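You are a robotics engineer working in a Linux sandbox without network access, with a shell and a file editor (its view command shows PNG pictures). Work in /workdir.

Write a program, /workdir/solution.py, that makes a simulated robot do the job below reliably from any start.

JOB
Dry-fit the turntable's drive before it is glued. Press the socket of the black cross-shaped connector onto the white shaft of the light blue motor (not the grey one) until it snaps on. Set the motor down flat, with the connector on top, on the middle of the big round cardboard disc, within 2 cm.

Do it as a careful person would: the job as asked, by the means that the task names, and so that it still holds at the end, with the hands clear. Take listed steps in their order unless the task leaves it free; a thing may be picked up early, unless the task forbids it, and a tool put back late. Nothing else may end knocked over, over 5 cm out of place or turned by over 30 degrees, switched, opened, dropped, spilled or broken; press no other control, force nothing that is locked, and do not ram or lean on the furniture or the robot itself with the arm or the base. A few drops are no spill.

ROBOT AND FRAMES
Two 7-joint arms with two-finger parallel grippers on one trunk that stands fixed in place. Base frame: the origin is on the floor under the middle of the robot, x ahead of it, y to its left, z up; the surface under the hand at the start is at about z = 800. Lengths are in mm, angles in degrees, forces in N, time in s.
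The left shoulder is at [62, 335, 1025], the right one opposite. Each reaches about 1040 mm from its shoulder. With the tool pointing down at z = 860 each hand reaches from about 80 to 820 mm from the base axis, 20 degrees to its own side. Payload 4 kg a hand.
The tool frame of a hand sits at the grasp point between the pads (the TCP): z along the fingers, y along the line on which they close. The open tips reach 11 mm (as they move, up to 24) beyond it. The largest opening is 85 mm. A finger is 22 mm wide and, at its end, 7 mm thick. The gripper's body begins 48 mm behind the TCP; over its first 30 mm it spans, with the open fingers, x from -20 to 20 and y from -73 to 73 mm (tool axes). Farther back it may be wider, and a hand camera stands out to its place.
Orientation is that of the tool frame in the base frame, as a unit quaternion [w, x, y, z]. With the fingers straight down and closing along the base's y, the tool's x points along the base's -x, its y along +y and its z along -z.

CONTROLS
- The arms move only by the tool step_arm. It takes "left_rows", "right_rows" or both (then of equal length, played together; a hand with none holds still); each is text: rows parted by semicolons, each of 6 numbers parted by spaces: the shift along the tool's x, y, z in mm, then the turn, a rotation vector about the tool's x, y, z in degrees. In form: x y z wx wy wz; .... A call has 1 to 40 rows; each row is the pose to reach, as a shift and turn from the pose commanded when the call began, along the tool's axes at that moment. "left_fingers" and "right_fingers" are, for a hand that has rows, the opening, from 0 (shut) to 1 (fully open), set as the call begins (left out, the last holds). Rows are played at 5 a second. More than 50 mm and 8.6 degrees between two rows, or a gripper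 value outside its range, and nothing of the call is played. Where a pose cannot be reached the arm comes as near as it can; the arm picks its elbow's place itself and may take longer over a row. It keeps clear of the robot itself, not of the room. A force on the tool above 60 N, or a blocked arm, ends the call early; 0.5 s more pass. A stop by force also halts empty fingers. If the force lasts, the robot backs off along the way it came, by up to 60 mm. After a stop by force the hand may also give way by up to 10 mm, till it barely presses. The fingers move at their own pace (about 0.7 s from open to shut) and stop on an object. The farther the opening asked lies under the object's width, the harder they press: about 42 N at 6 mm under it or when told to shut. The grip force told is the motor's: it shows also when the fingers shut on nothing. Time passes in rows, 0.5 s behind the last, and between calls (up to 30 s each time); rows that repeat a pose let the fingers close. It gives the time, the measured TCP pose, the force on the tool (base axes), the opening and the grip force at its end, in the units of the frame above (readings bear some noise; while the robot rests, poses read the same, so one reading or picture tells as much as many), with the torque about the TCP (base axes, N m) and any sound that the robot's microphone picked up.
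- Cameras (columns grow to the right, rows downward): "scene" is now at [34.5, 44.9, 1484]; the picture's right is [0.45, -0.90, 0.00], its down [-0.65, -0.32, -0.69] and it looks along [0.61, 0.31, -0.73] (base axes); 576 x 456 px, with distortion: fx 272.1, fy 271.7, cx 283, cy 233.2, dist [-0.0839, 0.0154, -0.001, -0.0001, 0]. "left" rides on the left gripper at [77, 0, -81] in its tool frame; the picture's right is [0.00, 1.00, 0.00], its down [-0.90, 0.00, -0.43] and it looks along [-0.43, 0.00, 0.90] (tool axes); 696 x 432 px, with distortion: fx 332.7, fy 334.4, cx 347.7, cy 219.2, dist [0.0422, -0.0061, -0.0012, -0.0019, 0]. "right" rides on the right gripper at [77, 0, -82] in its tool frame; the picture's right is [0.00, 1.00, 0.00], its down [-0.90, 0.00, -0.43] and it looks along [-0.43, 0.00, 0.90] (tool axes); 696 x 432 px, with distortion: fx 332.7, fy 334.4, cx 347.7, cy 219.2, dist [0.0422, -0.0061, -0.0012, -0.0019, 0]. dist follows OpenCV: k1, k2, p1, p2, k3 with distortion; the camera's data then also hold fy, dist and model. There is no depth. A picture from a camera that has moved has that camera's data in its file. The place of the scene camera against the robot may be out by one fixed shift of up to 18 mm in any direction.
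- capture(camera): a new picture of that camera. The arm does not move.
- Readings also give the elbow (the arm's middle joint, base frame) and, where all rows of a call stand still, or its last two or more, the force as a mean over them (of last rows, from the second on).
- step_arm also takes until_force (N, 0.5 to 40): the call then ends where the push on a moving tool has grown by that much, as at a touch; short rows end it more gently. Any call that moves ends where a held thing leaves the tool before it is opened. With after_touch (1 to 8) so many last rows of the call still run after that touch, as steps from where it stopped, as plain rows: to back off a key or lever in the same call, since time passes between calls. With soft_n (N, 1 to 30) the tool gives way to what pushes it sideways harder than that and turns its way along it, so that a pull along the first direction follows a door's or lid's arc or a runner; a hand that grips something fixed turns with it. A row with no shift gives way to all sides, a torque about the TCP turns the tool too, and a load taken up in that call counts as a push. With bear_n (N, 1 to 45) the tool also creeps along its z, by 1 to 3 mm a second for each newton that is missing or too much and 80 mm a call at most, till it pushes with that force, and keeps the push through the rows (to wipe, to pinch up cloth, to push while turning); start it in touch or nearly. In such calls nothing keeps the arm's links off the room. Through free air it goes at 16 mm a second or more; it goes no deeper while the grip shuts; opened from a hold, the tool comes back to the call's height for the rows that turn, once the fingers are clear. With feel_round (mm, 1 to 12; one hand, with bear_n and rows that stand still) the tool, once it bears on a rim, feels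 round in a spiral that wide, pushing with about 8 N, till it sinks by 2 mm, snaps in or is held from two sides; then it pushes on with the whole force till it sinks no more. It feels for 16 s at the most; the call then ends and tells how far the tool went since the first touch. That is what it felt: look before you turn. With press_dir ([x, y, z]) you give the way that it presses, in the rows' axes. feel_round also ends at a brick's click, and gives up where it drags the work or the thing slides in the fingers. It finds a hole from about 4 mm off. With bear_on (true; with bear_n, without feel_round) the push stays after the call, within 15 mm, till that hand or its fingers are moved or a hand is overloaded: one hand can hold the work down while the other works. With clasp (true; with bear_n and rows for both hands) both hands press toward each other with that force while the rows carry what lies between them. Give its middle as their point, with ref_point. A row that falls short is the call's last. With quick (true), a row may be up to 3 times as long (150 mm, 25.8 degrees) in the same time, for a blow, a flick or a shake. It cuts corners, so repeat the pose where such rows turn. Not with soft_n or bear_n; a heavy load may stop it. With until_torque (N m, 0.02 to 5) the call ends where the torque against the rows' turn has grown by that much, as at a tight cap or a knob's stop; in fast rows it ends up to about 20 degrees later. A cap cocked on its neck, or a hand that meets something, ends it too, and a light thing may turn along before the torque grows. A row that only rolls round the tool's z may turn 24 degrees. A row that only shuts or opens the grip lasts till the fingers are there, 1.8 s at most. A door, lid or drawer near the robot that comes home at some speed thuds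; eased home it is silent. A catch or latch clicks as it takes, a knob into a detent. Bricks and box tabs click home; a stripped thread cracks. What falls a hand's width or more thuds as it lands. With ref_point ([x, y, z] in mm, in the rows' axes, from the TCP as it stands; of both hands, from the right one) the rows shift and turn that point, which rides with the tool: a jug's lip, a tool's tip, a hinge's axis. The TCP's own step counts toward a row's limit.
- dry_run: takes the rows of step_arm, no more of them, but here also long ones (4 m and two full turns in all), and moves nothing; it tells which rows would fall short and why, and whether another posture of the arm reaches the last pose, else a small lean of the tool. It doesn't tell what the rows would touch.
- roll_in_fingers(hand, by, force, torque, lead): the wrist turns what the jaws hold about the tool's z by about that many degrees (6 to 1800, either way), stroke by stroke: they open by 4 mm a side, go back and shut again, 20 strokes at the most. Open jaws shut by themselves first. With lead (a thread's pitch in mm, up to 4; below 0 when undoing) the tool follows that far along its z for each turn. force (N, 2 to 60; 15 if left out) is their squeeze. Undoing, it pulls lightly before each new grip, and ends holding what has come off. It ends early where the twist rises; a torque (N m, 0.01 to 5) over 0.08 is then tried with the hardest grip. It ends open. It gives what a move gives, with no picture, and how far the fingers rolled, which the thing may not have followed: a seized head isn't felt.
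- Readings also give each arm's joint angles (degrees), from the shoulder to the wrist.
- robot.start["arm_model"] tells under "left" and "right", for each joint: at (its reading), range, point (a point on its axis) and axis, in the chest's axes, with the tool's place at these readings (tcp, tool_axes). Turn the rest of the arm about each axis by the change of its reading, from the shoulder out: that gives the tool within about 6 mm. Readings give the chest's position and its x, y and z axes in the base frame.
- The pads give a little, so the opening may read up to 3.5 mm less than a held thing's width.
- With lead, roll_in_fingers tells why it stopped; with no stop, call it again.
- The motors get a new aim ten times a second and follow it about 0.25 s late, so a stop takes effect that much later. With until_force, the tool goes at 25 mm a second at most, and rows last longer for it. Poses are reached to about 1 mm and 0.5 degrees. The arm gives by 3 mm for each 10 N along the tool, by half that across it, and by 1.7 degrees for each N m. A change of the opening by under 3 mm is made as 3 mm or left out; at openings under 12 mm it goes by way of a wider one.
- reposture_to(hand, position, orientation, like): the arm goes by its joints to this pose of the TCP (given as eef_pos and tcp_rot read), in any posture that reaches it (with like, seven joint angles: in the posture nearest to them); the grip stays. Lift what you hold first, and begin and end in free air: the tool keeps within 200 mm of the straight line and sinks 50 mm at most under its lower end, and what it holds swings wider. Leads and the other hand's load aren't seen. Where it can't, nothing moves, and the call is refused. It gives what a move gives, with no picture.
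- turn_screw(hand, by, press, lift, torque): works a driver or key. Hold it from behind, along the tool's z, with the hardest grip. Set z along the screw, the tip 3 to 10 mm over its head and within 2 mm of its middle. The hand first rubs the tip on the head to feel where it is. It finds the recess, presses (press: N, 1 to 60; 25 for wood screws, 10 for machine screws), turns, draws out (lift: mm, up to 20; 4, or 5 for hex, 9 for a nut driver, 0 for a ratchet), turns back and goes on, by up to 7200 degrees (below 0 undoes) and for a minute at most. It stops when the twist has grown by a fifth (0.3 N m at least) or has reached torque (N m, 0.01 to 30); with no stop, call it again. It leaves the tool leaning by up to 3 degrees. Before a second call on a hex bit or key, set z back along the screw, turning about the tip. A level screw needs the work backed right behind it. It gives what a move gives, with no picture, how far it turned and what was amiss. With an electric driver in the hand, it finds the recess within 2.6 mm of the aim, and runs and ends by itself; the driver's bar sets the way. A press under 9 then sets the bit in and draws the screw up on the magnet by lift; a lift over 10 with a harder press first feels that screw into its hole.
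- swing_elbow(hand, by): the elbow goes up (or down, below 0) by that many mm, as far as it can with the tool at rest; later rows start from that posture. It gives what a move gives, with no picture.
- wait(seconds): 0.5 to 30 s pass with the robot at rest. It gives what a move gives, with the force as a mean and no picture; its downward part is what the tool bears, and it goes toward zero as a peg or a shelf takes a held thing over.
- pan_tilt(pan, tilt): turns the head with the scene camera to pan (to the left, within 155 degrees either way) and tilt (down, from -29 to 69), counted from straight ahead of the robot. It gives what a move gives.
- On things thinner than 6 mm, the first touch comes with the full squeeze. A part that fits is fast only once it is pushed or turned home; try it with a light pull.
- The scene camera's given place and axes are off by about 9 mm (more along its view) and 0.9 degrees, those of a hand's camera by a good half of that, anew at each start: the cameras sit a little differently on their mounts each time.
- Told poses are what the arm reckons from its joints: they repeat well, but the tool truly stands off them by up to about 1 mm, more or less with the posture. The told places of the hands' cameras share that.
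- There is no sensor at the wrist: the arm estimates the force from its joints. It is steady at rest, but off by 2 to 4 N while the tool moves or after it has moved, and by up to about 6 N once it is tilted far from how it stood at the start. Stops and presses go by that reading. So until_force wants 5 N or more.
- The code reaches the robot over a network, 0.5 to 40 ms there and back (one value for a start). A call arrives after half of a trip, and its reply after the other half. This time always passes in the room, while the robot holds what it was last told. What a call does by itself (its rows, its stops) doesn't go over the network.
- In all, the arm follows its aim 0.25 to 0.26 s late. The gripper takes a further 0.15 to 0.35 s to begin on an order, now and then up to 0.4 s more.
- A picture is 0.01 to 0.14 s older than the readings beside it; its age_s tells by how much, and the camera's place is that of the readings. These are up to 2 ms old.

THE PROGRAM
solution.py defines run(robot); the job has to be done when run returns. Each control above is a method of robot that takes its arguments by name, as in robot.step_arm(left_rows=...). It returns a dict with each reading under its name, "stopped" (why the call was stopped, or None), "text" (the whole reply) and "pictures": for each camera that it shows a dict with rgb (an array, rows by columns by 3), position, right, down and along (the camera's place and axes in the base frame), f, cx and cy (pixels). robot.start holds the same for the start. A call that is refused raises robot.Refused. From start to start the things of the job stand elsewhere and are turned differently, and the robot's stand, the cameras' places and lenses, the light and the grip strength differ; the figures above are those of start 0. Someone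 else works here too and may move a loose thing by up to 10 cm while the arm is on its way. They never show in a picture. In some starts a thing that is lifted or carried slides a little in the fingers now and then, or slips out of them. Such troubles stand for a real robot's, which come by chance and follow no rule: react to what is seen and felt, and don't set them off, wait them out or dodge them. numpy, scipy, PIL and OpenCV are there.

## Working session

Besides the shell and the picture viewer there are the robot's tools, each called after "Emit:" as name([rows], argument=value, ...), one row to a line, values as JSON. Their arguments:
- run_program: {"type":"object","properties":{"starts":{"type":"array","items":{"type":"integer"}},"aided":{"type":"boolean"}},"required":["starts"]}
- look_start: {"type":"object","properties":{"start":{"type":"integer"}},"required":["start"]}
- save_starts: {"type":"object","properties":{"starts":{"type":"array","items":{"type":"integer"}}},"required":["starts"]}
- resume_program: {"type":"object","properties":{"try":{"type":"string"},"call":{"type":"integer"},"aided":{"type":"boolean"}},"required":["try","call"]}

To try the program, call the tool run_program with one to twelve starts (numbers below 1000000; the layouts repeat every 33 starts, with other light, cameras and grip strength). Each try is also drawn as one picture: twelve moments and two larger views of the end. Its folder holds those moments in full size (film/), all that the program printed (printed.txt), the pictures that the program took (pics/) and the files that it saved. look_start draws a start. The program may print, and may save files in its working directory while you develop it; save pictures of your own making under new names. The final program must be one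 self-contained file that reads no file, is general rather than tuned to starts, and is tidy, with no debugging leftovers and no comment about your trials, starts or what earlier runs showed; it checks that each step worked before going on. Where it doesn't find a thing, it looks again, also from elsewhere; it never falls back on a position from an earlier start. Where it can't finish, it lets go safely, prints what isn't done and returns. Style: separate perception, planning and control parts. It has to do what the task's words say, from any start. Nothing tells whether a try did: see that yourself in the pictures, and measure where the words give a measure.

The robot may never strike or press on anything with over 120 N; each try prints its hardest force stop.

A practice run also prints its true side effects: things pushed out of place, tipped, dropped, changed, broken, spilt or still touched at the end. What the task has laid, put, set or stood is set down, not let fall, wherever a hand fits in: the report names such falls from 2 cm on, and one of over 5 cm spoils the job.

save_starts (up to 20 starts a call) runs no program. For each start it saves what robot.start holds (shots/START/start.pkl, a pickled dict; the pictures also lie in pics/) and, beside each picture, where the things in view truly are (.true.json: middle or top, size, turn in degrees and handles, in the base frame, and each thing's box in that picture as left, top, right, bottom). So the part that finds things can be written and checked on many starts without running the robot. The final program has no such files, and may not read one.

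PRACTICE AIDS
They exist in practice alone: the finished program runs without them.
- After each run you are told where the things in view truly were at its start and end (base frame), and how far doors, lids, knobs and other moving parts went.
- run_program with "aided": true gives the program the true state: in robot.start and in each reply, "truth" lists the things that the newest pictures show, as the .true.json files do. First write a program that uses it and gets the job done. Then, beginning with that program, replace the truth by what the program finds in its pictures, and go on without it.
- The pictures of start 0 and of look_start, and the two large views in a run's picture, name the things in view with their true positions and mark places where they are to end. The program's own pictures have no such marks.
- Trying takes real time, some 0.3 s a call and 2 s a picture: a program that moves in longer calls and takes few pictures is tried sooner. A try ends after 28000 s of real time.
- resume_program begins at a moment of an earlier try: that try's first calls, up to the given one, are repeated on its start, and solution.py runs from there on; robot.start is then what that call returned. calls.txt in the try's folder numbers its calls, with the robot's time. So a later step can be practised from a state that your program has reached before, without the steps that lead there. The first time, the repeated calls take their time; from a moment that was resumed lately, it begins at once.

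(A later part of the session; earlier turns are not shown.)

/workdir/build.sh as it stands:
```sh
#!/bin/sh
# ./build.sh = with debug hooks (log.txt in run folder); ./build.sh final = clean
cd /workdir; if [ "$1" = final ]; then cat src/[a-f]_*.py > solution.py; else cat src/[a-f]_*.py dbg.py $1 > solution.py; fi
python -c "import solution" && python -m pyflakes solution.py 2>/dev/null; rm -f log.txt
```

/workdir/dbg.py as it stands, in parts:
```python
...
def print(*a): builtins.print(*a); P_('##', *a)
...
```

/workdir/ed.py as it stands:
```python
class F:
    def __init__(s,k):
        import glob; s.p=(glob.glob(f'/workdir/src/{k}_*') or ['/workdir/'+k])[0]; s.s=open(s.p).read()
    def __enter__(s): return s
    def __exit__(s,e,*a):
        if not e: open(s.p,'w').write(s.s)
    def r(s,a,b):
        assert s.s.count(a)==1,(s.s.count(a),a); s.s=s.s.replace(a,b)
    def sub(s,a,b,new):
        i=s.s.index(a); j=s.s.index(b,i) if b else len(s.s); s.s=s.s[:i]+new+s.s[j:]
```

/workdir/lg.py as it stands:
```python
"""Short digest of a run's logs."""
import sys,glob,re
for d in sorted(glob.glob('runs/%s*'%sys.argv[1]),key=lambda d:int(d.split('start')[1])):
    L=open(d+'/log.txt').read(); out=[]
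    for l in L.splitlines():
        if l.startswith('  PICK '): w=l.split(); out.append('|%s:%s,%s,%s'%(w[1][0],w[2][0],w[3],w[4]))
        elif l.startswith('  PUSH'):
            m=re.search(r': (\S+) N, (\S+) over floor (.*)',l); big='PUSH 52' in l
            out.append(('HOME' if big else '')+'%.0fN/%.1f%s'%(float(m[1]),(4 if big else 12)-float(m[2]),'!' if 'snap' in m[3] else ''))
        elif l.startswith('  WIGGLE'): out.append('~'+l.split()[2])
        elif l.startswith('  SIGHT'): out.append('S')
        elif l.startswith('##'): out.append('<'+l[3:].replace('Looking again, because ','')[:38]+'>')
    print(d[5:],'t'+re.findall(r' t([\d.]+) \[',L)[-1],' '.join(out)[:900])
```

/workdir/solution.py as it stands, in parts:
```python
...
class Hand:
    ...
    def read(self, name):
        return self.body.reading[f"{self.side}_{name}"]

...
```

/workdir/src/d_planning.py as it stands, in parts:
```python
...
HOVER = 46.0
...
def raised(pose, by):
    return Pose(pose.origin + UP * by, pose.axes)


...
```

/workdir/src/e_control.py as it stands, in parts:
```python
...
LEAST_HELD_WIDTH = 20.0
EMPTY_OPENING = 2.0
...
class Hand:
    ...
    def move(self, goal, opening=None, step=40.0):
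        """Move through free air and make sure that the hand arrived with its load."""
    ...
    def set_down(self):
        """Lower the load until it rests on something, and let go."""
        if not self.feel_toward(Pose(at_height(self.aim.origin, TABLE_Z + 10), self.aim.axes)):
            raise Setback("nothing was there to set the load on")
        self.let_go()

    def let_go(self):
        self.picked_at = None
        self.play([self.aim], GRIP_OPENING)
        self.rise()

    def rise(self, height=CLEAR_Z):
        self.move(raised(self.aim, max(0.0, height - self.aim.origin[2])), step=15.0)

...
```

View /workdir/v/m.png

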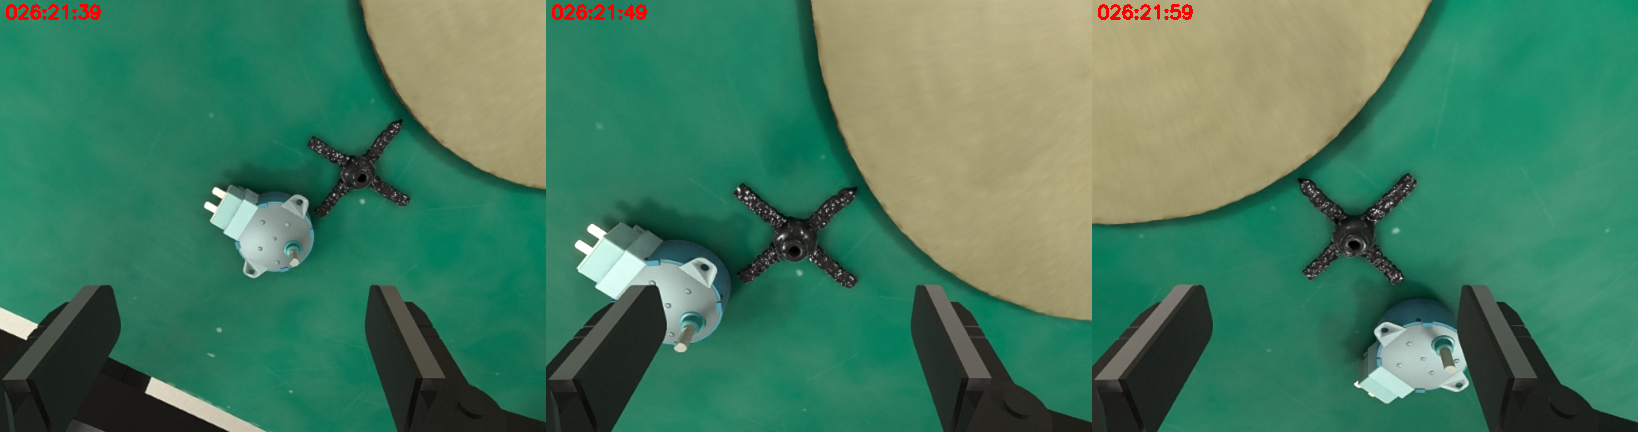

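```bash
cd /workdir; ./build.sh final; awk 'length>110{print FILENAME": "FNR": "length}' src/*.py; python - <<'EOF'
import re
s=open('solution.py').read()
for n in set(re.findall(r'^\s*def (\w+)',s,re.M))|set(re.findall(r'^([A-Z_]+) =',s,re.M)):
    if len(re.findall(r'\b'+n+r'\b',s))<2: print('unused',n)
EOF
sed -n '/^class Job/,/def deliver/p' src/f_job.py; sed -n '/^def cross_grips/,/^def sighting_pose/p' src/d_planning.py
```

```text
unused __call__
unused __matmul__
class Job:
    def __init__(self, robot):
        self.body = Body(robot)
        self.scout = Scout(self.body)
        self.tries_in_place = 0
        self.started = False
        self.snapped = False
        self.placed = False

    def advance(self):
        """Look at how things stand and do the next step that is missing."""
        disc = self.scout.find_disc() if self.snapped else None
        sighting = self.scout.find(MOTOR)
        motor = resting_pose(sighting)
        self.started = sighting.rider is not None
        if not self.started:
            self.snapped = False
            self.bring_together(motor, edge_distance(sighting.view, motor.origin) < EDGE_ROOM)
        elif not self.snapped:
            self.press_home(motor)
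        elif level_distance(motor.origin, disc) > PLACE_TOLERANCE:
            self.deliver(motor, disc)
        else:
            self.body.park()
            self.placed = True

    def bring_together(self, motor, at_edge):
        """Start the connector on the shaft, or first move whichever of the two is badly placed."""
        sighting = self.scout.find(CROSS)
        cross = resting_pose(sighting)
        if level_distance(cross.origin, motor.origin) < LEAST_GAP:
            self.free_connector(levelled(sighting.pose), motor)
            return
        plan = plan_press(cross, motor)
        badly_placed = plan is None or at_edge or self.tries_in_place >= MOST_TRIES_IN_PLACE
        if not (badly_placed and self.shift_motor(motor, cross, needed=plan is None)):
            self.start_connector(cross, motor, plan)

    def free_connector(self, cross, motor):
        """Lift the connector away from the motor and stand it on the bench."""
        sides = [side for side, hand in self.body.hands.items() if hand.mount is not None] or SHOULDERS
        plan = plan_freeing(cross, motor, sides, self.scout.find_clutter())
        if plan is None or self.tries_in_place > MOST_TRIES_IN_PLACE:
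            self.shift_motor(motor, cross)
            return
        self.tries_in_place += 1
        hand, held = self.pick(CROSS, cross, plan, WIDEST_CROSS_GRIP, PROPPED)
        self.scout.likely_places[CROSS.name] = [plan.goal.origin, motor.origin]
        goal = plan.goal @ held.inverse()
        hand.move(Pose(at_height(goal.origin, hand.aim.origin[2]), goal.axes), step=15.0)
        hand.set_down()

    def shift_motor(self, motor, cross=None, needed=True):
        """Move the motor to a handier spot; tell whether there was one."""
        disc = self.scout.find_disc()
        plan = plan_shift(motor, cross, disc, self.scout.find_clutter())
        self.tries_in_place = 0
        if plan:
            self.carry_motor(motor, plan)
        elif needed:
            raise Setback("no hand can bring the motor within reach")
        return plan is not None

    def deliver(self, motor, disc):
def cross_grips():
    """Each finger between two arms, which centres the connector."""
    return [tool_pose(UP * CROSS_GRIP_HEIGHT, heading) for heading in (47, -43, 137, -133)]


def plan_press(cross, motor):
    """Bring the socket onto the shaft's top."""
    goal = motor @ Pose.level(SHAFT_TOP, 0)
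    return easiest([Plan(side, grip, goal) for side in SHOULDERS for grip in cross_grips()], cross)


def finger_room(tool, motor):
    """How far the opened fingertips stay from the motor."""
    half, inner = FINGER_WIDTH / 2, GRIP_OPENING / 2
    tips = box((-half, 0, half), (-inner - 8, -inner, inner, inner + 8), (tip_length(GRIP_OPENING),))
    tips = (motor.inverse() @ tool)(tips)
    outline = MOTOR.outline[:, :2].astype(np.float32)
    gaps = [-cv2.pointPolygonTest(outline, (x, y), True) for x, y, z in tips if z < MOTOR_HEIGHT - 3]
    return min(gaps + [level_distance(tip, SHAFT_TOP) - HUB_RADIUS for tip in tips])


def plan_freeing(cross, motor, sides, obstacles):
    """Bring a connector that lies on or against the motor to a free spot beside it."""
    def drawback(spot):
        room = np.min(np.linalg.norm(obstacles - spot, axis=1), initial=LEAST_ROOM + 15)
        return level_distance(spot, cross.origin) - 8 * room

    grips = [grip for grip in cross_grips() if finger_room(cross @ grip, motor) > 0]
    spots = [at_height(motor.origin + WANTED_ROOM * direction(angle), TABLE_Z) for angle in range(0, 360, 10)]
    for spot in sorted(spots, key=drawback)[:8]:
        goal = Pose.level(spot, cross.yaw)
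        plan = easiest([Plan(side, grip, goal) for side in sides for grip in grips], cross)
        if plan:
            return plan
    return None


def sighting_pose(motor, grip):
```

```bash
cd /workdir && rm -rf src_026 && cp -r src src_026 && ./build.sh
```

```text
(no output)
```

Emit:
run_program(starts=[50])

```text
start 50: the program ran to its end; ended at 210 s after 166 calls; force stops 0; side effects: none; picture: runs/027_start50/film.png
truly, at the start (base frame, mm): blue turntable motor middle [377.0, 57.0, 812.0], turned 11.0 degrees; cardboard disc middle top [800.0, -50.0, 804.0], turned -90.0 degrees; black cross connector middle [546.0, -148.0, 807.0], turned -90.0 degrees; big cardboard offcut middle [695.0, 269.0, 802.0], turned -88.0 degrees; super glue tube middle [699.0, -348.0, 805.0], turned 118.0 degrees; super glue tube cap middle [726.0, -334.0, 806.0], turned 118.0 degrees; pencil middle [725.0, -475.0, 804.0], turned -76.0 degrees; right turn button middle [812.0, 409.0, 835.0], turned to -0.0 degrees (shut 0.0, open 90.0); middle black plastic scrap middle [835.0, -338.0, 801.0], turned -115.0 degrees; cardboard disc middle [799.0, -50.0, 804.0], turned -90.0 degrees
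truly, at the end (base frame, mm): blue turntable motor middle [791.0, -52.0, 816.0], turned -160.0 degrees; cardboard disc middle top [800.0, -50.0, 804.0], turned -90.0 degrees; small cardboard offcut middle [691.0, -609.0, 802.0], turned 1.0 degrees; big cardboard offcut middle [695.0, 269.0, 802.0], turned -88.0 degrees; motor lead connector middle [715.0, 566.0, 805.0], turned -32.0 degrees; pencil middle [725.0, -475.0, 804.0], turned -76.0 degrees; super glue tube middle [699.0, -348.0, 805.0], turned 118.0 degrees; motor lead middle [678.0, 722.0, 811.0]
truly, parts that move: right turn button turns from 0 (shut) to 90 (open) degrees: -0 at the start, -0 to -0 on the way, -0 at the end; blue motor shaft turns from 0 (shut) to 360 (open) degrees: 0 at the start, 0 to 0 on the way, 0 at the end; dial turns from 0 (shut) to 355 (open) degrees: 0 at the start, 0 to 0 on the way, 0 at the end
Done: the connector is snapped on and the motor stands on the disc's middle.
```

```bash
cd /workdir && python lg.py 027
```

```text
027_start50 t210.2 |m:l,h0,l0 |c:r,h137,l0 S 11N/0.5 ~0.6 14N/0.6 S 9N/2.8 15N/4.4 18N/4.8 HOME27N/1.1! |m:r,h-180,l20 <Done: the connector is snapped on and >
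```

Emit:
run_program(starts=[33,34,35,36,37,38,39,40,41,42,43,44])

```text
start 33: the program ran to its end; ended at 192 s after 144 calls; force stops 0; side effects: none; picture: runs/028_start33/film.png
truly, at the start (base frame, mm): blue motor shaft middle [516.0, 346.0, 830.0], turned to 0.0 degrees (shut 0.0, open 360.0); blue turntable motor middle [538.0, 349.0, 812.0], turned 8.0 degrees; cardboard disc middle top [850.0, 50.0, 804.0], turned -90.0 degrees; black cross connector middle [596.0, -48.0, 807.0], turned -90.0 degrees; big cardboard offcut middle [745.0, 369.0, 802.0], turned -88.0 degrees
truly, at the end (base frame, mm): blue turntable motor middle [841.0, 46.0, 816.0], turned -154.0 degrees; cardboard disc middle top [851.0, 50.0, 804.0], turned -90.0 degrees; small cardboard offcut middle [742.0, -509.0, 802.0], turned 1.0 degrees; big cardboard offcut middle [745.0, 369.0, 802.0], turned -88.0 degrees
truly, parts that move: blue motor shaft turns from 0 (shut) to 360 (open) degrees: 0 at the start, 0 to 0 on the way, -0 at the end; right turn button turns from 0 (shut) to 90 (open) degrees: -0 at the start, -0 to -0 on the way, -0 at the end; dial turns from 0 (shut) to 355 (open) degrees: 0 at the start, 0 to 0 on the way, 0 at the end; grey motor shaft turns from 0 (shut) to 360 (open) degrees: 0 at the start, 0 to 0 on the way, 0 at the end
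Looking again, because the left hand lost what it held.
Done: the connector is snapped on and the motor stands on the disc's middle.

start 34: the program ran to its end; ended at 143 s after 114 calls; force stops 0; side effects: none; picture: runs/028_start34/film.png
truly, at the start (base frame, mm): blue motor shaft middle [441.0, 258.0, 830.0], turned to 0.0 degrees (shut 0.0, open 360.0); blue turntable motor middle [421.0, 250.0, 812.0], turned -160.0 degrees; cardboard disc middle top [800.0, 50.0, 804.0], turned -90.0 degrees; big cardboard offcut middle [695.0, 369.0, 802.0], turned -88.0 degrees; black cross connector middle [546.0, -48.0, 807.0], turned -90.0 degrees; plywood display base middle [830.0, 550.0, 816.0], turned 180.0 degrees; motor lead connector middle [715.0, 666.0, 805.0], turned -32.0 degrees; super glue tube middle [699.0, -248.0, 805.0], turned 118.0 degrees; cardboard disc middle [799.0, 50.0, 804.0], turned -90.0 degrees
truly, at the end (base frame, mm): blue turntable motor middle [791.0, 53.0, 816.0], turned 158.0 degrees; cardboard disc middle top [800.0, 50.0, 804.0], turned -90.0 degrees; small cardboard offcut middle [691.0, -509.0, 802.0], turned 1.0 degrees; big cardboard offcut middle [695.0, 369.0, 802.0], turned -88.0 degrees; pencil middle [725.0, -375.0, 804.0], turned -76.0 degrees; motor lead connector middle [715.0, 666.0, 805.0], turned -32.0 degrees; glue stick in the gun middle [801.0, -613.0, 913.0], slid to 0.0 (shut 0.0, open 72.0); glue gun cord middle [699.0, -720.0, 810.0]
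truly, parts that move: blue motor shaft turns from 0 (shut) to 360 (open) degrees: 0 at the start, 0 to 0 on the way, 0 at the end; glue stick in the gun slides from 0 (shut) to 72 (open) mm: 0 at the start, 0 to 0 on the way, 0 at the end; right turn button turns from 0 (shut) to 90 (open) degrees: -0 at the start, -0 to -0 on the way, -0 at the end; dial turns from 0 (shut) to 355 (open) degrees: 0 at the start, 0 to 0 on the way, 0 at the end; grey motor shaft turns from 0 (shut) to 360 (open) degrees: 0 at the start, 0 to 0 on the way, 0 at the end
Done: the connector is snapped on and the motor stands on the disc's middle.

start 35: the program ran to its end; ended at 166 s after 119 calls; force stops 0; side effects: none; picture: runs/028_start35/film.png
truly, at the start (base frame, mm): blue motor shaft middle [445.0, 48.0, 830.0], turned to 0.0 degrees (shut 0.0, open 360.0); blue turntable motor middle [458.0, 66.0, 812.0], turned 54.0 degrees; cardboard disc middle top [800.0, 0.0, 804.0], turned -90.0 degrees; black cross connector middle [546.0, -98.0, 807.0], turned -90.0 degrees; big cardboard offcut middle [695.0, 319.0, 802.0], turned -88.0 degrees; super glue tube middle [699.0, -298.0, 805.0], turned 118.0 degrees; super glue tube cap middle [726.0, -284.0, 806.0], turned 118.0 degrees; pencil middle [725.0, -425.0, 804.0], turned -76.0 degrees; middle black plastic scrap middle [835.0, -288.0, 801.0], turned -115.0 degrees; cardboard disc middle [799.0, 0.0, 804.0], turned -90.0 degrees
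truly, at the end (base frame, mm): blue turntable motor middle [791.0, 3.0, 816.0], turned 155.0 degrees; cardboard disc middle top [800.0, 0.0, 804.0], turned -90.0 degrees; small cardboard offcut middle [691.0, -559.0, 802.0], turned 1.0 degrees; big cardboard offcut middle [695.0, 319.0, 802.0], turned -88.0 degrees; pencil middle [725.0, -425.0, 804.0], turned -76.0 degrees; motor lead connector middle [715.0, 616.0, 805.0], turned -32.0 degrees; super glue tube middle [699.0, -298.0, 805.0], turned 118.0 degrees
truly, parts that move: blue motor shaft turns from 0 (shut) to 360 (open) degrees: 0 at the start, 0 to 0 on the way, -0 at the end; dial turns from 0 (shut) to 355 (open) degrees: 0 at the start, 0 to 0 on the way, 0 at the end; grey motor shaft turns from 0 (shut) to 360 (open) degrees: 0 at the start, 0 to 0 on the way, 0 at the end
Done: the connector is snapped on and the motor stands on the disc's middle.

start 36: the program ran to its end; ended at 197 s after 155 calls; force stops 0; side effects: none; picture: runs/028_start36/film.png
truly, at the start (base frame, mm): blue motor shaft middle [528.0, 43.0, 830.0], turned to 0.0 degrees (shut 0.0, open 360.0); blue turntable motor middle [507.0, 38.0, 812.0], turned -167.0 degrees; cardboard disc middle top [800.0, -50.0, 804.0], turned -90.0 degrees; black cross connector middle [546.0, -148.0, 807.0], turned -90.0 degrees; big cardboard offcut middle [695.0, 269.0, 802.0], turned -88.0 degrees; super glue tube middle [699.0, -348.0, 805.0], turned 118.0 degrees
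truly, at the end (base frame, mm): blue motor shaft middle [814.0, -44.0, 834.0], turned to -0.0 degrees (shut 0.0, open 360.0); blue turntable motor middle [793.0, -52.0, 816.0], turned -159.0 degrees; cardboard disc middle top [801.0, -50.0, 804.0], turned -90.0 degrees; small cardboard offcut middle [691.0, -609.0, 802.0], turned 1.0 degrees; big cardboard offcut middle [695.0, 269.0, 802.0], turned -88.0 degrees; motor lead connector middle [715.0, 566.0, 805.0], turned -32.0 degrees; pencil middle [725.0, -475.0, 804.0], turned -76.0 degrees; super glue tube middle [699.0, -348.0, 805.0], turned 118.0 degrees; motor lead middle [678.0, 722.0, 811.0]
truly, parts that move: blue motor shaft turns from 0 (shut) to 360 (open) degrees: 0 at the start, 0 to 0 on the way, -0 at the end; dial turns from 0 (shut) to 355 (open) degrees: 0 at the start, 0 to 0 on the way, 0 at the end
Looking again, because the right hand lost what it held.
Looking again, because the right hand lost what it held.
The motor has slid in the fingers: taking it anew.
Done: the connector is snapped on and the motor stands on the disc's middle.

start 37: the program ran to its end; ended at 221 s after 153 calls; force stops 0; side effects: none; picture: runs/028_start37/film.png
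truly, at the start (base frame, mm): blue motor shaft middle [494.0, 151.0, 830.0], turned to 0.0 degrees (shut 0.0, open 360.0); blue turntable motor middle [513.0, 162.0, 812.0], turned 29.0 degrees; cardboard disc middle top [800.0, -50.0, 804.0], turned -90.0 degrees; black cross connector middle [546.0, -148.0, 807.0], turned -90.0 degrees; big cardboard offcut middle [695.0, 269.0, 802.0], turned -88.0 degrees; super glue tube middle [699.0, -348.0, 805.0], turned 118.0 degrees; right turn button middle [812.0, 409.0, 835.0], turned to -0.0 degrees (shut 0.0, open 90.0)
truly, at the end (base frame, mm): blue turntable motor middle [793.0, -46.0, 816.0], turned 153.0 degrees; cardboard disc middle top [801.0, -50.0, 804.0], turned -90.0 degrees; small cardboard offcut middle [691.0, -609.0, 802.0], turned 1.0 degrees; big cardboard offcut middle [695.0, 269.0, 802.0], turned -88.0 degrees; motor lead connector middle [715.0, 566.0, 805.0], turned -32.0 degrees; pencil middle [725.0, -475.0, 804.0], turned -76.0 degrees; super glue tube middle [699.0, -348.0, 805.0], turned 118.0 degrees; motor lead middle [678.0, 722.0, 811.0]
truly, parts that move: blue motor shaft turns from 0 (shut) to 360 (open) degrees: 0 at the start, 0 to 0 on the way, 0 at the end; right turn button turns from 0 (shut) to 90 (open) degrees: -0 at the start, -0 to -0 on the way, -0 at the end; dial turns from 0 (shut) to 355 (open) degrees: 0 at the start, 0 to 0 on the way, 0 at the end; grey motor shaft turns from 0 (shut) to 360 (open) degrees: 0 at the start, 0 to 0 on the way, 0 at the end
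Done: the connector is snapped on and the motor stands on the disc's middle.

start 38: the program ran to its end; ended at 144 s after 94 calls; force stops 0; side effects: none; picture: runs/028_start38/film.png
truly, at the start (base frame, mm): blue motor shaft middle [475.0, 13.0, 830.0], turned to 0.0 degrees (shut 0.0, open 360.0); blue turntable motor middle [492.0, 28.0, 812.0], turned 42.0 degrees; cardboard disc middle top [800.0, 0.0, 804.0], turned -90.0 degrees; black cross connector middle [546.0, -98.0, 807.0], turned -90.0 degrees; super glue tube middle [699.0, -298.0, 805.0], turned 118.0 degrees; big cardboard offcut middle [695.0, 319.0, 802.0], turned -88.0 degrees; super glue tube cap middle [726.0, -284.0, 806.0], turned 118.0 degrees; pencil middle [725.0, -425.0, 804.0], turned -76.0 degrees; cardboard disc middle [799.0, 0.0, 804.0], turned -90.0 degrees; middle black plastic scrap middle [835.0, -288.0, 801.0], turned -115.0 degrees; small cardboard offcut middle [691.0, -559.0, 802.0], turned 1.0 degrees
truly, at the end (base frame, mm): blue turntable motor middle [795.0, 4.0, 816.0], turned 155.0 degrees; cardboard disc middle top [800.0, 0.0, 804.0], turned -90.0 degrees; small cardboard offcut middle [691.0, -559.0, 802.0], turned 1.0 degrees; big cardboard offcut middle [695.0, 319.0, 802.0], turned -88.0 degrees; pencil middle [725.0, -425.0, 804.0], turned -76.0 degrees; motor lead connector middle [715.0, 616.0, 805.0], turned -32.0 degrees; super glue tube middle [699.0, -298.0, 805.0], turned 118.0 degrees
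truly, parts that move: blue motor shaft turns from 0 (shut) to 360 (open) degrees: 0 at the start, 0 to 0 on the way, 0 at the end; dial turns from 0 (shut) to 355 (open) degrees: 0 at the start, 0 to 0 on the way, 0 at the end; right turn button turns from 0 (shut) to 90 (open) degrees: -0 at the start, -0 to -0 on the way, -0 at the end; grey motor shaft turns from 0 (shut) to 360 (open) degrees: 0 at the start, 0 to 0 on the way, 0 at the end
The motor has slid in the fingers: taking it anew.
Done: the connector is snapped on and the motor stands on the disc's middle.

start 39: the program ran to its end; ended at 218 s after 147 calls; force stops 0; side effects: none; picture: runs/028_start39/film.png
truly, at the start (base frame, mm): blue motor shaft middle [519.0, 183.0, 830.0], turned to 0.0 degrees (shut 0.0, open 360.0); blue turntable motor middle [504.0, 168.0, 812.0], turned -134.0 degrees; cardboard disc middle top [800.0, 0.0, 804.0], turned -90.0 degrees; black cross connector middle [546.0, -98.0, 807.0], turned -90.0 degrees; big cardboard offcut middle [695.0, 319.0, 802.0], turned -88.0 degrees; super glue tube middle [699.0, -298.0, 805.0], turned 118.0 degrees; super glue tube cap middle [726.0, -284.0, 806.0], turned 118.0 degrees; cardboard disc middle [799.0, 1.0, 804.0], turned -90.0 degrees; right turn button middle [812.0, 459.0, 835.0], turned to -0.0 degrees (shut 0.0, open 90.0)
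truly, at the end (base frame, mm): blue turntable motor middle [794.0, -1.0, 816.0], turned -155.0 degrees; cardboard disc middle top [800.0, 0.0, 804.0], turned -90.0 degrees; small cardboard offcut middle [692.0, -559.0, 802.0], turned 1.0 degrees; big cardboard offcut middle [695.0, 319.0, 802.0], turned -88.0 degrees; pencil middle [725.0, -425.0, 804.0], turned -76.0 degrees; motor lead connector middle [715.0, 616.0, 805.0], turned -32.0 degrees; super glue tube middle [699.0, -298.0, 805.0], turned 118.0 degrees
truly, parts that move: blue motor shaft turns from 0 (shut) to 360 (open) degrees: 0 at the start, 0 to 0 on the way, 0 at the end; right turn button turns from 0 (shut) to 90 (open) degrees: -0 at the start, -0 to -0 on the way, -0 at the end; dial turns from 0 (shut) to 355 (open) degrees: 0 at the start, 0 to 0 on the way, 0 at the end; grey motor shaft turns from 0 (shut) to 360 (open) degrees: 0 at the start, 0 to 0 on the way, 0 at the end
Looking again, because the right hand lost what it held.
Looking again, because the right hand lost what it held.
Done: the connector is snapped on and the motor stands on the disc's middle.

start 40: the program ran to its end; ended at 260 s after 202 calls; force stops 0; side effects: none; picture: runs/028_start40/film.png
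truly, at the start (base frame, mm): blue motor shaft middle [446.0, 193.0, 830.0], turned to 0.0 degrees (shut 0.0, open 360.0); blue turntable motor middle [426.0, 184.0, 812.0], turned -157.0 degrees; cardboard disc middle top [750.0, -50.0, 804.0], turned -90.0 degrees; big cardboard offcut middle [645.0, 269.0, 802.0], turned -88.0 degrees; black cross connector middle [496.0, -148.0, 807.0], turned -90.0 degrees; right turn button middle [762.0, 409.0, 835.0], turned to -0.0 degrees (shut 0.0, open 90.0); super glue tube middle [649.0, -348.0, 805.0], turned 118.0 degrees; plywood display base middle [780.0, 450.0, 816.0], turned 180.0 degrees; cardboard disc middle [749.0, -50.0, 804.0], turned -90.0 degrees; motor lead connector middle [665.0, 566.0, 805.0], turned -32.0 degrees
truly, at the end (base frame, mm): blue turntable motor middle [742.0, -51.0, 816.0], turned -158.0 degrees; cardboard disc middle top [750.0, -50.0, 804.0], turned -90.0 degrees; small cardboard offcut middle [641.0, -609.0, 802.0], turned 1.0 degrees; motor lead connector middle [665.0, 566.0, 805.0], turned -32.0 degrees; pencil middle [675.0, -475.0, 804.0], turned -76.0 degrees; big cardboard offcut middle [645.0, 269.0, 802.0], turned -88.0 degrees; super glue tube middle [649.0, -348.0, 805.0], turned 118.0 degrees; motor lead middle [628.0, 722.0, 811.0]; glue stick in the gun middle [751.0, -713.0, 913.0], slid to 0.0 (shut 0.0, open 72.0)
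truly, parts that move: blue motor shaft turns from 0 (shut) to 360 (open) degrees: 0 at the start, 0 to 0 on the way, -0 at the end; right turn button turns from 0 (shut) to 90 (open) degrees: -0 at the start, -0 to -0 on the way, -0 at the end; glue stick in the gun slides from 0 (shut) to 72 (open) mm: 0 at the start, 0 to 0 on the way, 0 at the end; dial turns from 0 (shut) to 355 (open) degrees: 0 at the start, 0 to 0 on the way, 0 at the end
Done: the connector is snapped on and the motor stands on the disc's middle.

start 41: the program ran to its end; ended at 165 s after 121 calls; force stops 0; side effects: none; picture: runs/028_start41/film.png
truly, at the start (base frame, mm): blue motor shaft middle [458.0, 299.0, 830.0], turned to 0.0 degrees (shut 0.0, open 360.0); blue turntable motor middle [444.0, 282.0, 812.0], turned -129.0 degrees; cardboard disc middle top [800.0, 0.0, 804.0], turned -90.0 degrees; black cross connector middle [546.0, -98.0, 807.0], turned -90.0 degrees; big cardboard offcut middle [695.0, 319.0, 802.0], turned -88.0 degrees; super glue tube middle [699.0, -298.0, 805.0], turned 118.0 degrees; cardboard disc middle [799.0, 0.0, 804.0], turned -90.0 degrees; middle black plastic scrap middle [835.0, -288.0, 801.0], turned -115.0 degrees; pencil middle [725.0, -425.0, 804.0], turned -76.0 degrees; right turn button middle [812.0, 459.0, 835.0], turned to -0.0 degrees (shut 0.0, open 90.0)
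truly, at the end (base frame, mm): blue turntable motor middle [793.0, 0.0, 816.0], turned -155.0 degrees; cardboard disc middle top [800.0, 0.0, 804.0], turned -90.0 degrees; small cardboard offcut middle [691.0, -559.0, 802.0], turned 1.0 degrees; big cardboard offcut middle [695.0, 319.0, 802.0], turned -88.0 degrees; pencil middle [725.0, -425.0, 804.0], turned -76.0 degrees; motor lead connector middle [715.0, 616.0, 805.0], turned -32.0 degrees; super glue tube middle [699.0, -298.0, 805.0], turned 118.0 degrees
truly, parts that move: blue motor shaft turns from 0 (shut) to 360 (open) degrees: 0 at the start, 0 to 0 on the way, -0 at the end; right turn button turns from 0 (shut) to 90 (open) degrees: -0 at the start, -0 to -0 on the way, -0 at the end; left turn button turns from 0 (shut) to 90 (open) degrees: 0 at the start, 0 to 0 on the way, 0 at the end; dial turns from 0 (shut) to 355 (open) degrees: 0 at the start, 0 to 0 on the way, 0 at the end; grey motor shaft turns from 0 (shut) to 360 (open) degrees: 0 at the start, 0 to 0 on the way, 0 at the end
Done: the connector is snapped on and the motor stands on the disc's middle.

start 42: the program ran to its end; ended at 163 s after 117 calls; force stops 0; side effects: none; picture: runs/028_start42/film.png
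truly, at the start (base frame, mm): blue motor shaft middle [401.0, -56.0, 830.0], turned to 0.0 degrees (shut 0.0, open 360.0); blue turntable motor middle [410.0, -36.0, 812.0], turned 65.0 degrees; cardboard disc middle top [800.0, 0.0, 804.0], turned -90.0 degrees; black cross connector middle [546.0, -98.0, 807.0], turned -90.0 degrees; super glue tube middle [699.0, -298.0, 805.0], turned 118.0 degrees; super glue tube cap middle [726.0, -284.0, 806.0], turned 118.0 degrees; pencil middle [725.0, -425.0, 804.0], turned -76.0 degrees; big cardboard offcut middle [695.0, 319.0, 802.0], turned -88.0 degrees; small cardboard offcut middle [691.0, -559.0, 802.0], turned 1.0 degrees; middle black plastic scrap middle [835.0, -288.0, 801.0], turned -115.0 degrees
truly, at the end (base frame, mm): blue turntable motor middle [792.0, 5.0, 816.0], turned 136.0 degrees; cardboard disc middle top [801.0, 0.0, 804.0], turned -90.0 degrees; small cardboard offcut middle [691.0, -559.0, 802.0], turned 1.0 degrees; big cardboard offcut middle [695.0, 319.0, 802.0], turned -88.0 degrees; pencil middle [725.0, -425.0, 804.0], turned -76.0 degrees; motor lead connector middle [715.0, 616.0, 805.0], turned -32.0 degrees; super glue tube middle [699.0, -298.0, 805.0], turned 118.0 degrees
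truly, parts that move: blue motor shaft turns from 0 (shut) to 360 (open) degrees: 0 at the start, 0 to 0 on the way, -0 at the end; dial turns from 0 (shut) to 355 (open) degrees: 0 at the start, 0 to 0 on the way, 0 at the end; grey motor shaft turns from 0 (shut) to 360 (open) degrees: 0 at the start, 0 to 0 on the way, 0 at the end
Done: the connector is snapped on and the motor stands on the disc's middle.

start 43: the program ran to its end; ended at 116 s after 85 calls; force stops 0; side effects: none; picture: runs/028_start43/film.png
truly, at the start (base frame, mm): blue motor shaft middle [480.0, 29.0, 830.0], turned to 0.0 degrees (shut 0.0, open 360.0); blue turntable motor middle [491.0, 10.0, 812.0], turned -60.0 degrees; cardboard disc middle top [800.0, -50.0, 804.0], turned -90.0 degrees; black cross connector middle [546.0, -148.0, 807.0], turned -90.0 degrees; super glue tube middle [699.0, -348.0, 805.0], turned 118.0 degrees; super glue tube cap middle [726.0, -334.0, 806.0], turned 118.0 degrees; big cardboard offcut middle [695.0, 269.0, 802.0], turned -88.0 degrees; pencil middle [725.0, -475.0, 804.0], turned -76.0 degrees; cardboard disc middle [799.0, -50.0, 804.0], turned -90.0 degrees; middle black plastic scrap middle [835.0, -338.0, 801.0], turned -115.0 degrees
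truly, at the end (base frame, mm): blue motor shaft middle [809.0, -42.0, 834.0], turned to -0.0 degrees (shut 0.0, open 360.0); blue turntable motor middle [792.0, -56.0, 816.0], turned -139.0 degrees; cardboard disc middle top [800.0, -50.0, 804.0], turned -90.0 degrees; small cardboard offcut middle [691.0, -609.0, 802.0], turned 1.0 degrees; big cardboard offcut middle [695.0, 269.0, 802.0], turned -88.0 degrees; motor lead connector middle [715.0, 566.0, 805.0], turned -32.0 degrees; pencil middle [725.0, -475.0, 804.0], turned -76.0 degrees; super glue tube middle [699.0, -348.0, 805.0], turned 118.0 degrees; motor lead middle [678.0, 722.0, 811.0]
truly, parts that move: blue motor shaft turns from 0 (shut) to 360 (open) degrees: 0 at the start, 0 to 0 on the way, -0 at the end; dial turns from 0 (shut) to 355 (open) degrees: 0 at the start, 0 to 0 on the way, 0 at the end
Done: the connector is snapped on and the motor stands on the disc's middle.

start 44: the program ran to its end; ended at 250 s after 168 calls; force stops 0; side effects: none; picture: runs/028_start44/film.png
truly, at the start (base frame, mm): blue turntable motor middle [381.0, 113.0, 812.0], turned -66.0 degrees; cardboard disc middle top [750.0, -50.0, 804.0], turned -90.0 degrees; black cross connector middle [496.0, -148.0, 807.0], turned -90.0 degrees; big cardboard offcut middle [645.0, 269.0, 802.0], turned -88.0 degrees; super glue tube middle [649.0, -348.0, 805.0], turned 118.0 degrees; right turn button middle [762.0, 409.0, 835.0], turned to -0.0 degrees (shut 0.0, open 90.0); cardboard disc middle [749.0, -50.0, 804.0], turned -90.0 degrees; plywood display base middle [780.0, 450.0, 816.0], turned 180.0 degrees; middle black plastic scrap middle [785.0, -338.0, 801.0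], turned -115.0 degrees; motor lead connector middle [665.0, 566.0, 805.0], turned -32.0 degrees; pencil middle [675.0, -475.0, 804.0], turned -76.0 degrees; long black plastic scrap middle [855.0, -342.0, 801.0], turned -28.0 degrees
truly, at the end (base frame, mm): blue turntable motor middle [745.0, -51.0, 816.0], turned -158.0 degrees; cardboard disc middle top [751.0, -50.0, 804.0], turned -90.0 degrees; small cardboard offcut middle [641.0, -609.0, 802.0], turned 1.0 degrees; motor lead connector middle [665.0, 566.0, 805.0], turned -32.0 degrees; pencil middle [675.0, -475.0, 804.0], turned -76.0 degrees; big cardboard offcut middle [645.0, 269.0, 802.0], turned -88.0 degrees; super glue tube middle [649.0, -348.0, 805.0], turned 118.0 degrees; motor lead middle [628.0, 722.0, 811.0]; glue stick in the gun middle [751.0, -713.0, 913.0], slid to 0.0 (shut 0.0, open 72.0)
truly, parts that move: right turn button turns from 0 (shut) to 90 (open) degrees: -0 at the start, -0 to -0 on the way, -0 at the end; glue stick in the gun slides from 0 (shut) to 72 (open) mm: 0 at the start, 0 to 0 on the way, 0 at the end; blue motor shaft turns from 0 (shut) to 360 (open) degrees: 0 at the start, 0 to 0 on the way, 0 at the end; dial turns from 0 (shut) to 355 (open) degrees: 0 at the start, 0 to 0 on the way, 0 at the end
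Looking again, because the right hand lost what it held.
The motor has slid in the fingers: taking it anew.
Looking again, because the right hand lost what it held.
Done: the connector is snapped on and the motor stands on the disc's middle.
```

```bash
cd /workdir && python lg.py 028
```

```text
028_start33 t191.5 |c:l,h47,l0 S 8N/3.1 18N/5.1 20N/5.5 HOME19N/0.5! |m:l,h0,l0 <the left hand lost what it held.> |m:r,h-180,l35 <Done: the connector is snapped on and >
028_start34 t143.0 |c:l,h137,l0 S 13N/1.0 ~4.8 13N/5.1 20N/6.2 HOME18N/-1.6! |m:l,h-180,l15 <Done: the connector is snapped on and >
028_start35 t165.7 |c:r,h47,l0 S 13N/2.7 ~3.9 17N/3.9 21N/4.4 HOME24N/0.2! |m:l,h-180,l20 <Done: the connector is snapped on and >
028_start36 t197.2 |c:r,h137,l0 S 13N/2.8 ~4.6 15N/4.6 21N/5.1 HOME22N/0.0! |m:r,h-180,l20 <the right hand lost what it held.> |m:r,h-180,l20 <the right hand lost what it held.> |m:r,h-180,l20 <The motor has slid in the fingers: tak> |m:r,h-180,l20 <Done: the connector is snapped on and >
028_start37 t221.1 |c:r,h47,l0 S 14N/-0.3 ~3.4 16N/3.4 21N/3.9 HOME29N/0.3! |m:l,h-180,l0 |m:l,h-180,l25 <Done: the connector is snapped on and >
028_start38 t144.4 |c:r,h47,l0 S 6N/2.7 14N/5.1 12N/9.2! |m:l,h-180,l15 <The motor has slid in the fingers: tak> <Done: the connector is snapped on and >
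028_start39 t217.6 |c:l,h47,l0 S 8N/3.3 13N/4.0 18N/5.1 HOME16N/-0.1! |m:r,h-180,l25 <the right hand lost what it held.> |m:r,h-180,l25 <the right hand lost what it held.> |m:r,h-180,l25 <Done: the connector is snapped on and >
028_start40 t260.1 |c:r,h137,l0 S 12N/-0.4 ~-0.3 16N/-0.3 S 12N/0.1 ~-0.1 17N/-0.1 S 12N/-0.1 ~-0.1 15N/-0.1 S 14N/-0.1 ~0.0 16N/0.0 S 13N/0.0 ~-0.1 17N/-0.1 S 13N/0.8 ~4.3 15N/4.4 20N/5.1 HOME18N/0.1! |m:r,h-180,l10 <Done: the connector is snapped on and >
028_start41 t164.9 |c:l,h47,l0 S 9N/2.6 14N/4.3 19N/5.0 HOME20N/0.3! |m:r,h-180,l25 <Done: the connector is snapped on and >
028_start42 t162.9 |c:r,h47,l0 S 11N/2.7 18N/4.4 20N/4.7 HOME22N/0.1! |m:l,h-180,l25 <Done: the connector is snapped on and >
028_start43 t116.1 |c:r,h137,l0 S 7N/3.6 16N/5.7 12N/9.8! |m:r,h-180,l20 <Done: the connector is snapped on and >
028_start44 t250.3 |c:l,h47,l0 S 13N/2.4 ~3.7 18N/4.2 21N/4.5 HOME30N/0.0! |m:r,h-180,l10 <the right hand lost what it held.> |m:r,h-180,l10 <The motor has slid in the fingers: tak> |m:r,h-180,l10 <the right hand lost what it held.> |m:r,h-180,l10 <Done: the connector is snapped on and >
```

```bash
cd /workdir; for s in 33 36 39 44; do grep -B3 -E "lost what" runs/028_start$s/log.txt | grep -v -E "^--|##|fit " | cut -c1-200; done; ls runs/028_start36/film | head -20
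```

```text
  HELD connector [1.1 0.2 1.4] yaw 0.0 tilt 0.4 q0.80 s0.24
    96 L t129.0 [507.8 204.8 844.4] h-85 l0.2 F [1.1, -0.9, 0.0] op 0.0 j7 31.3  stopped in row 5 (left hand): the held thing left the tool; the commanded pose is now the measured one 
    86 R t113.0 [475.7  29.9 829.2] h14 l20.2 F [-0.1, 0.4, 0.0] op 51.2 j7 -61.7 U  
    87 R t114.5 [475.7  29.5 829. ] h14 l19.8 F [0.7, -1.6, 0.2] op 27.2 j7 -61.1   
    88 R t115.7 [476.4  29.7 847. ] h14 l19.8 F [-0.2, 0.4, -0.1] op 0.0 j7 -59.3  stopped in row 3 (right hand): the held thing left the tool; the commanded pose is now the measured one 
  HELD connector [-0.3 -0.2 -0.1] yaw -0.0 tilt 0.4 q0.79 s0.95
    104 R t137.1 [532.2  15.1 848. ] h11 l20.1 F [0.0, -1.4, -0.3] op 7.2 j7 -53.5  stopped in row 5 (right hand): the held thing left the tool; the commanded pose is now the measured one 
  HELD connector [-0.1 -0.   0.4] yaw 0.0 tilt 0.2 q0.86 s0.88
    96 R t146.1 [521.1 119.4 847.9] h43 l25.0 F [-3.5, 1.1, -1.6] op 6.8 j7 -8.1  stopped in row 4 (right hand): the held thing left the tool; the commanded pose is now the measured one 
  HELD connector [-0.3  0.3  0.4] yaw 1.9 tilt 1.9 q0.85 s0.88
    112 R t176.0 [551.7  98.  847.3] h37 l25.1 F [-2.3, -0.6, 0.3] op 6.8 j7 -18.9  stopped in row 5 (right hand): the held thing left the tool; the commanded pose is now the measured one 
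    97 R t151.4 [392.7  86.4 828. ] h114 l9.7 F [0.4, -1.1, 2.7] op 51.3 j7 46.0 U  
    98 R t153.2 [392.3  86.6 828.2] h114 l10.1 F [0.5, -1.1, 2.0] op 26.9 j7 46.0   
    99 R t154.7 [392.3  86.4 846.5] h114 l10.2 F [-1.0, -1.3, 0.4] op 0.0 j7 46.6  stopped in row 3 (right hand): the held thing left the tool; the commanded pose is now the measured one 
    139 R t212.4 [643.9 -27.4 832.2] h43 l9.9 F [-0.4, -1.1, 3.2] op 51.3 j7 11.4 U  
    140 R t214.3 [644.3 -27.3 832.2] h43 l9.9 F [-0.2, -1.3, 2.6] op 27.1 j7 11.4   
    141 R t215.4 [644.1 -26.9 850.4] h43 l9.8 F [1.1, -1.0, 1.1] op 0.0 j7 11.5  stopped in row 3 (right hand): the held thing left the tool; the commanded pose is now the measured one 
00_0s.png
01_14s.png
02_23s.png
03_44s.png
04_61s.png
05_77s.png
06_88s.png
07_106s.png
08_128s.png
09_153s.png
10_170s.png
11_197s.png
```

View /workdir/runs/028_start36/film.png

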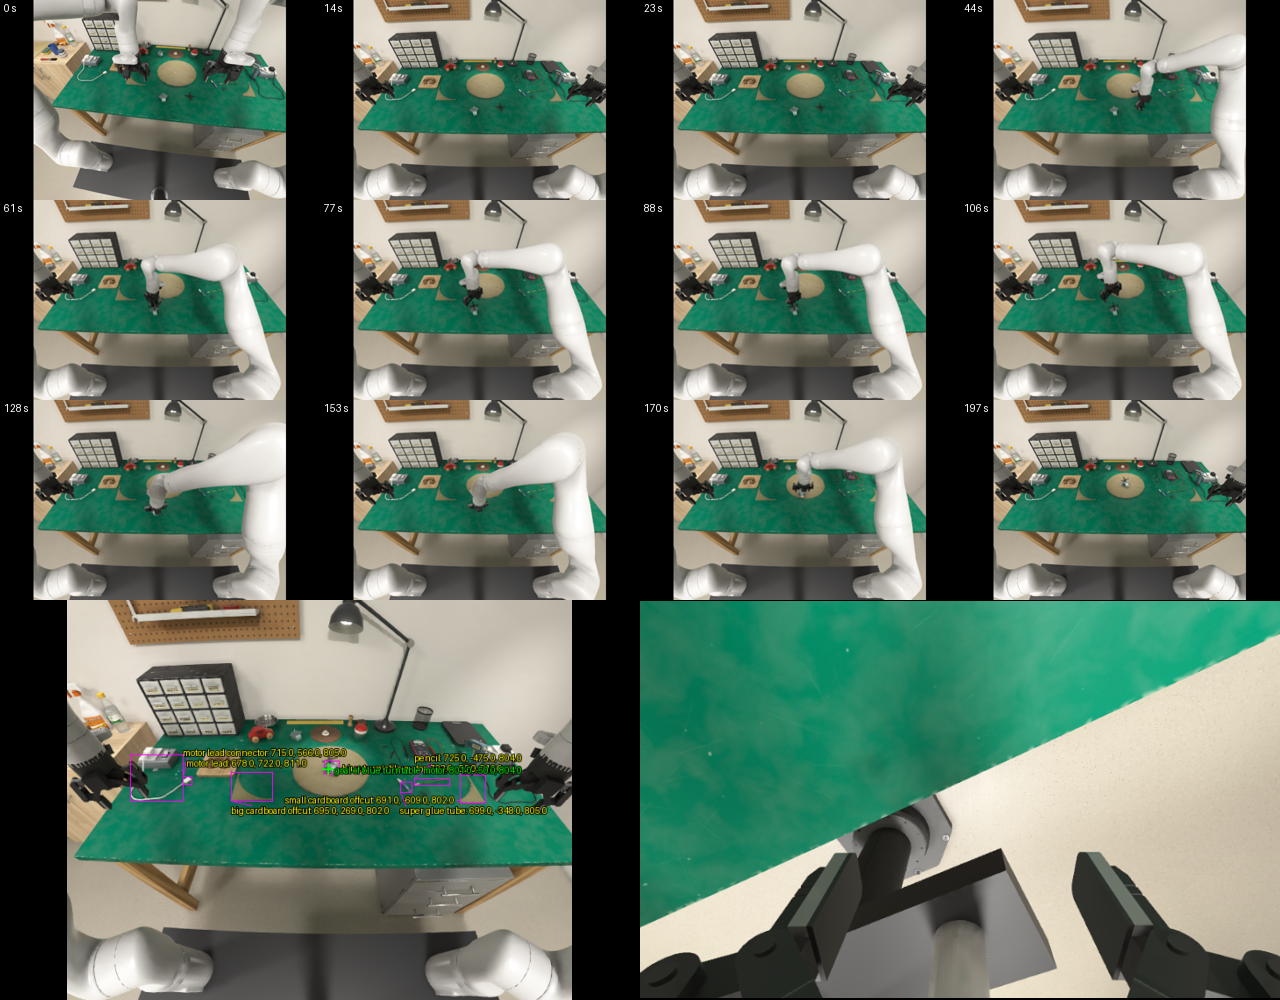

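```bash
cd /workdir && python - <<'EOF'
from ed import F
with F('e') as f:
    f.sub('''    def recover(self):''',None,'''    def put_back(self, above):
        with suppress(Setback):
            self.rise(above.origin[2])
            self.move(above, step=20.0)
        if self.opening > EMPTY_OPENING:
            with suppress(Setback):
                self.set_down()

    def recover(self):
        """Put a load back where it was taken, open the fingers and get clear."""
        place, self.picked_at = self.picked_at, None
        if place and self.opening > LEAST_HELD_WIDTH:
            self.put_back(raised(place, HOVER - 2))
        elif place and self.opening > EMPTY_OPENING and self.aim.origin[2] > place.origin[2] + 30:
            # The load has swung round and hangs lower, yet too high to be let go.
            self.put_back(raised(place, HOVER + 25))
        self.let_go()


''')
EOF
./build.sh
```

```text
(no output)
```

Emit:
run_program(starts=[45])

```text
start 45: the program ran to its end; ended at 174 s after 124 calls; force stops 0; side effects: none; picture: runs/029_start45/film.png
truly, at the start (base frame, mm): blue motor shaft middle [585.0, 301.0, 830.0], turned to 0.0 degrees (shut 0.0, open 360.0); blue turntable motor middle [580.0, 280.0, 812.0], turned -102.0 degrees; cardboard disc middle top [850.0, 0.0, 804.0], turned -90.0 degrees; black cross connector middle [596.0, -98.0, 807.0], turned -90.0 degrees; big cardboard offcut middle [745.0, 319.0, 802.0], turned -88.0 degrees; super glue tube middle [749.0, -298.0, 805.0], turned 118.0 degrees; super glue tube cap middle [776.0, -284.0, 806.0], turned 118.0 degrees
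truly, at the end (base frame, mm): blue turntable motor middle [843.0, 0.0, 816.0], turned -156.0 degrees; cardboard disc middle top [850.0, 0.0, 804.0], turned -90.0 degrees; small cardboard offcut middle [742.0, -559.0, 802.0], turned 1.0 degrees; big cardboard offcut middle [745.0, 319.0, 802.0], turned -88.0 degrees
truly, parts that move: blue motor shaft turns from 0 (shut) to 360 (open) degrees: 0 at the start, 0 to 0 on the way, 0 at the end; right turn button turns from 0 (shut) to 90 (open) degrees: -0 at the start, -0 to -0 on the way, -0 at the end; left turn button turns from 0 (shut) to 90 (open) degrees: 0 at the start, 0 to 0 on the way, 0 at the end; dial turns from 0 (shut) to 355 (open) degrees: 0 at the start, 0 to 0 on the way, 0 at the end; grey motor shaft turns from 0 (shut) to 360 (open) degrees: 0 at the start, 0 to 0 on the way, 0 at the end
Done: the connector is snapped on and the motor stands on the disc's middle.
```

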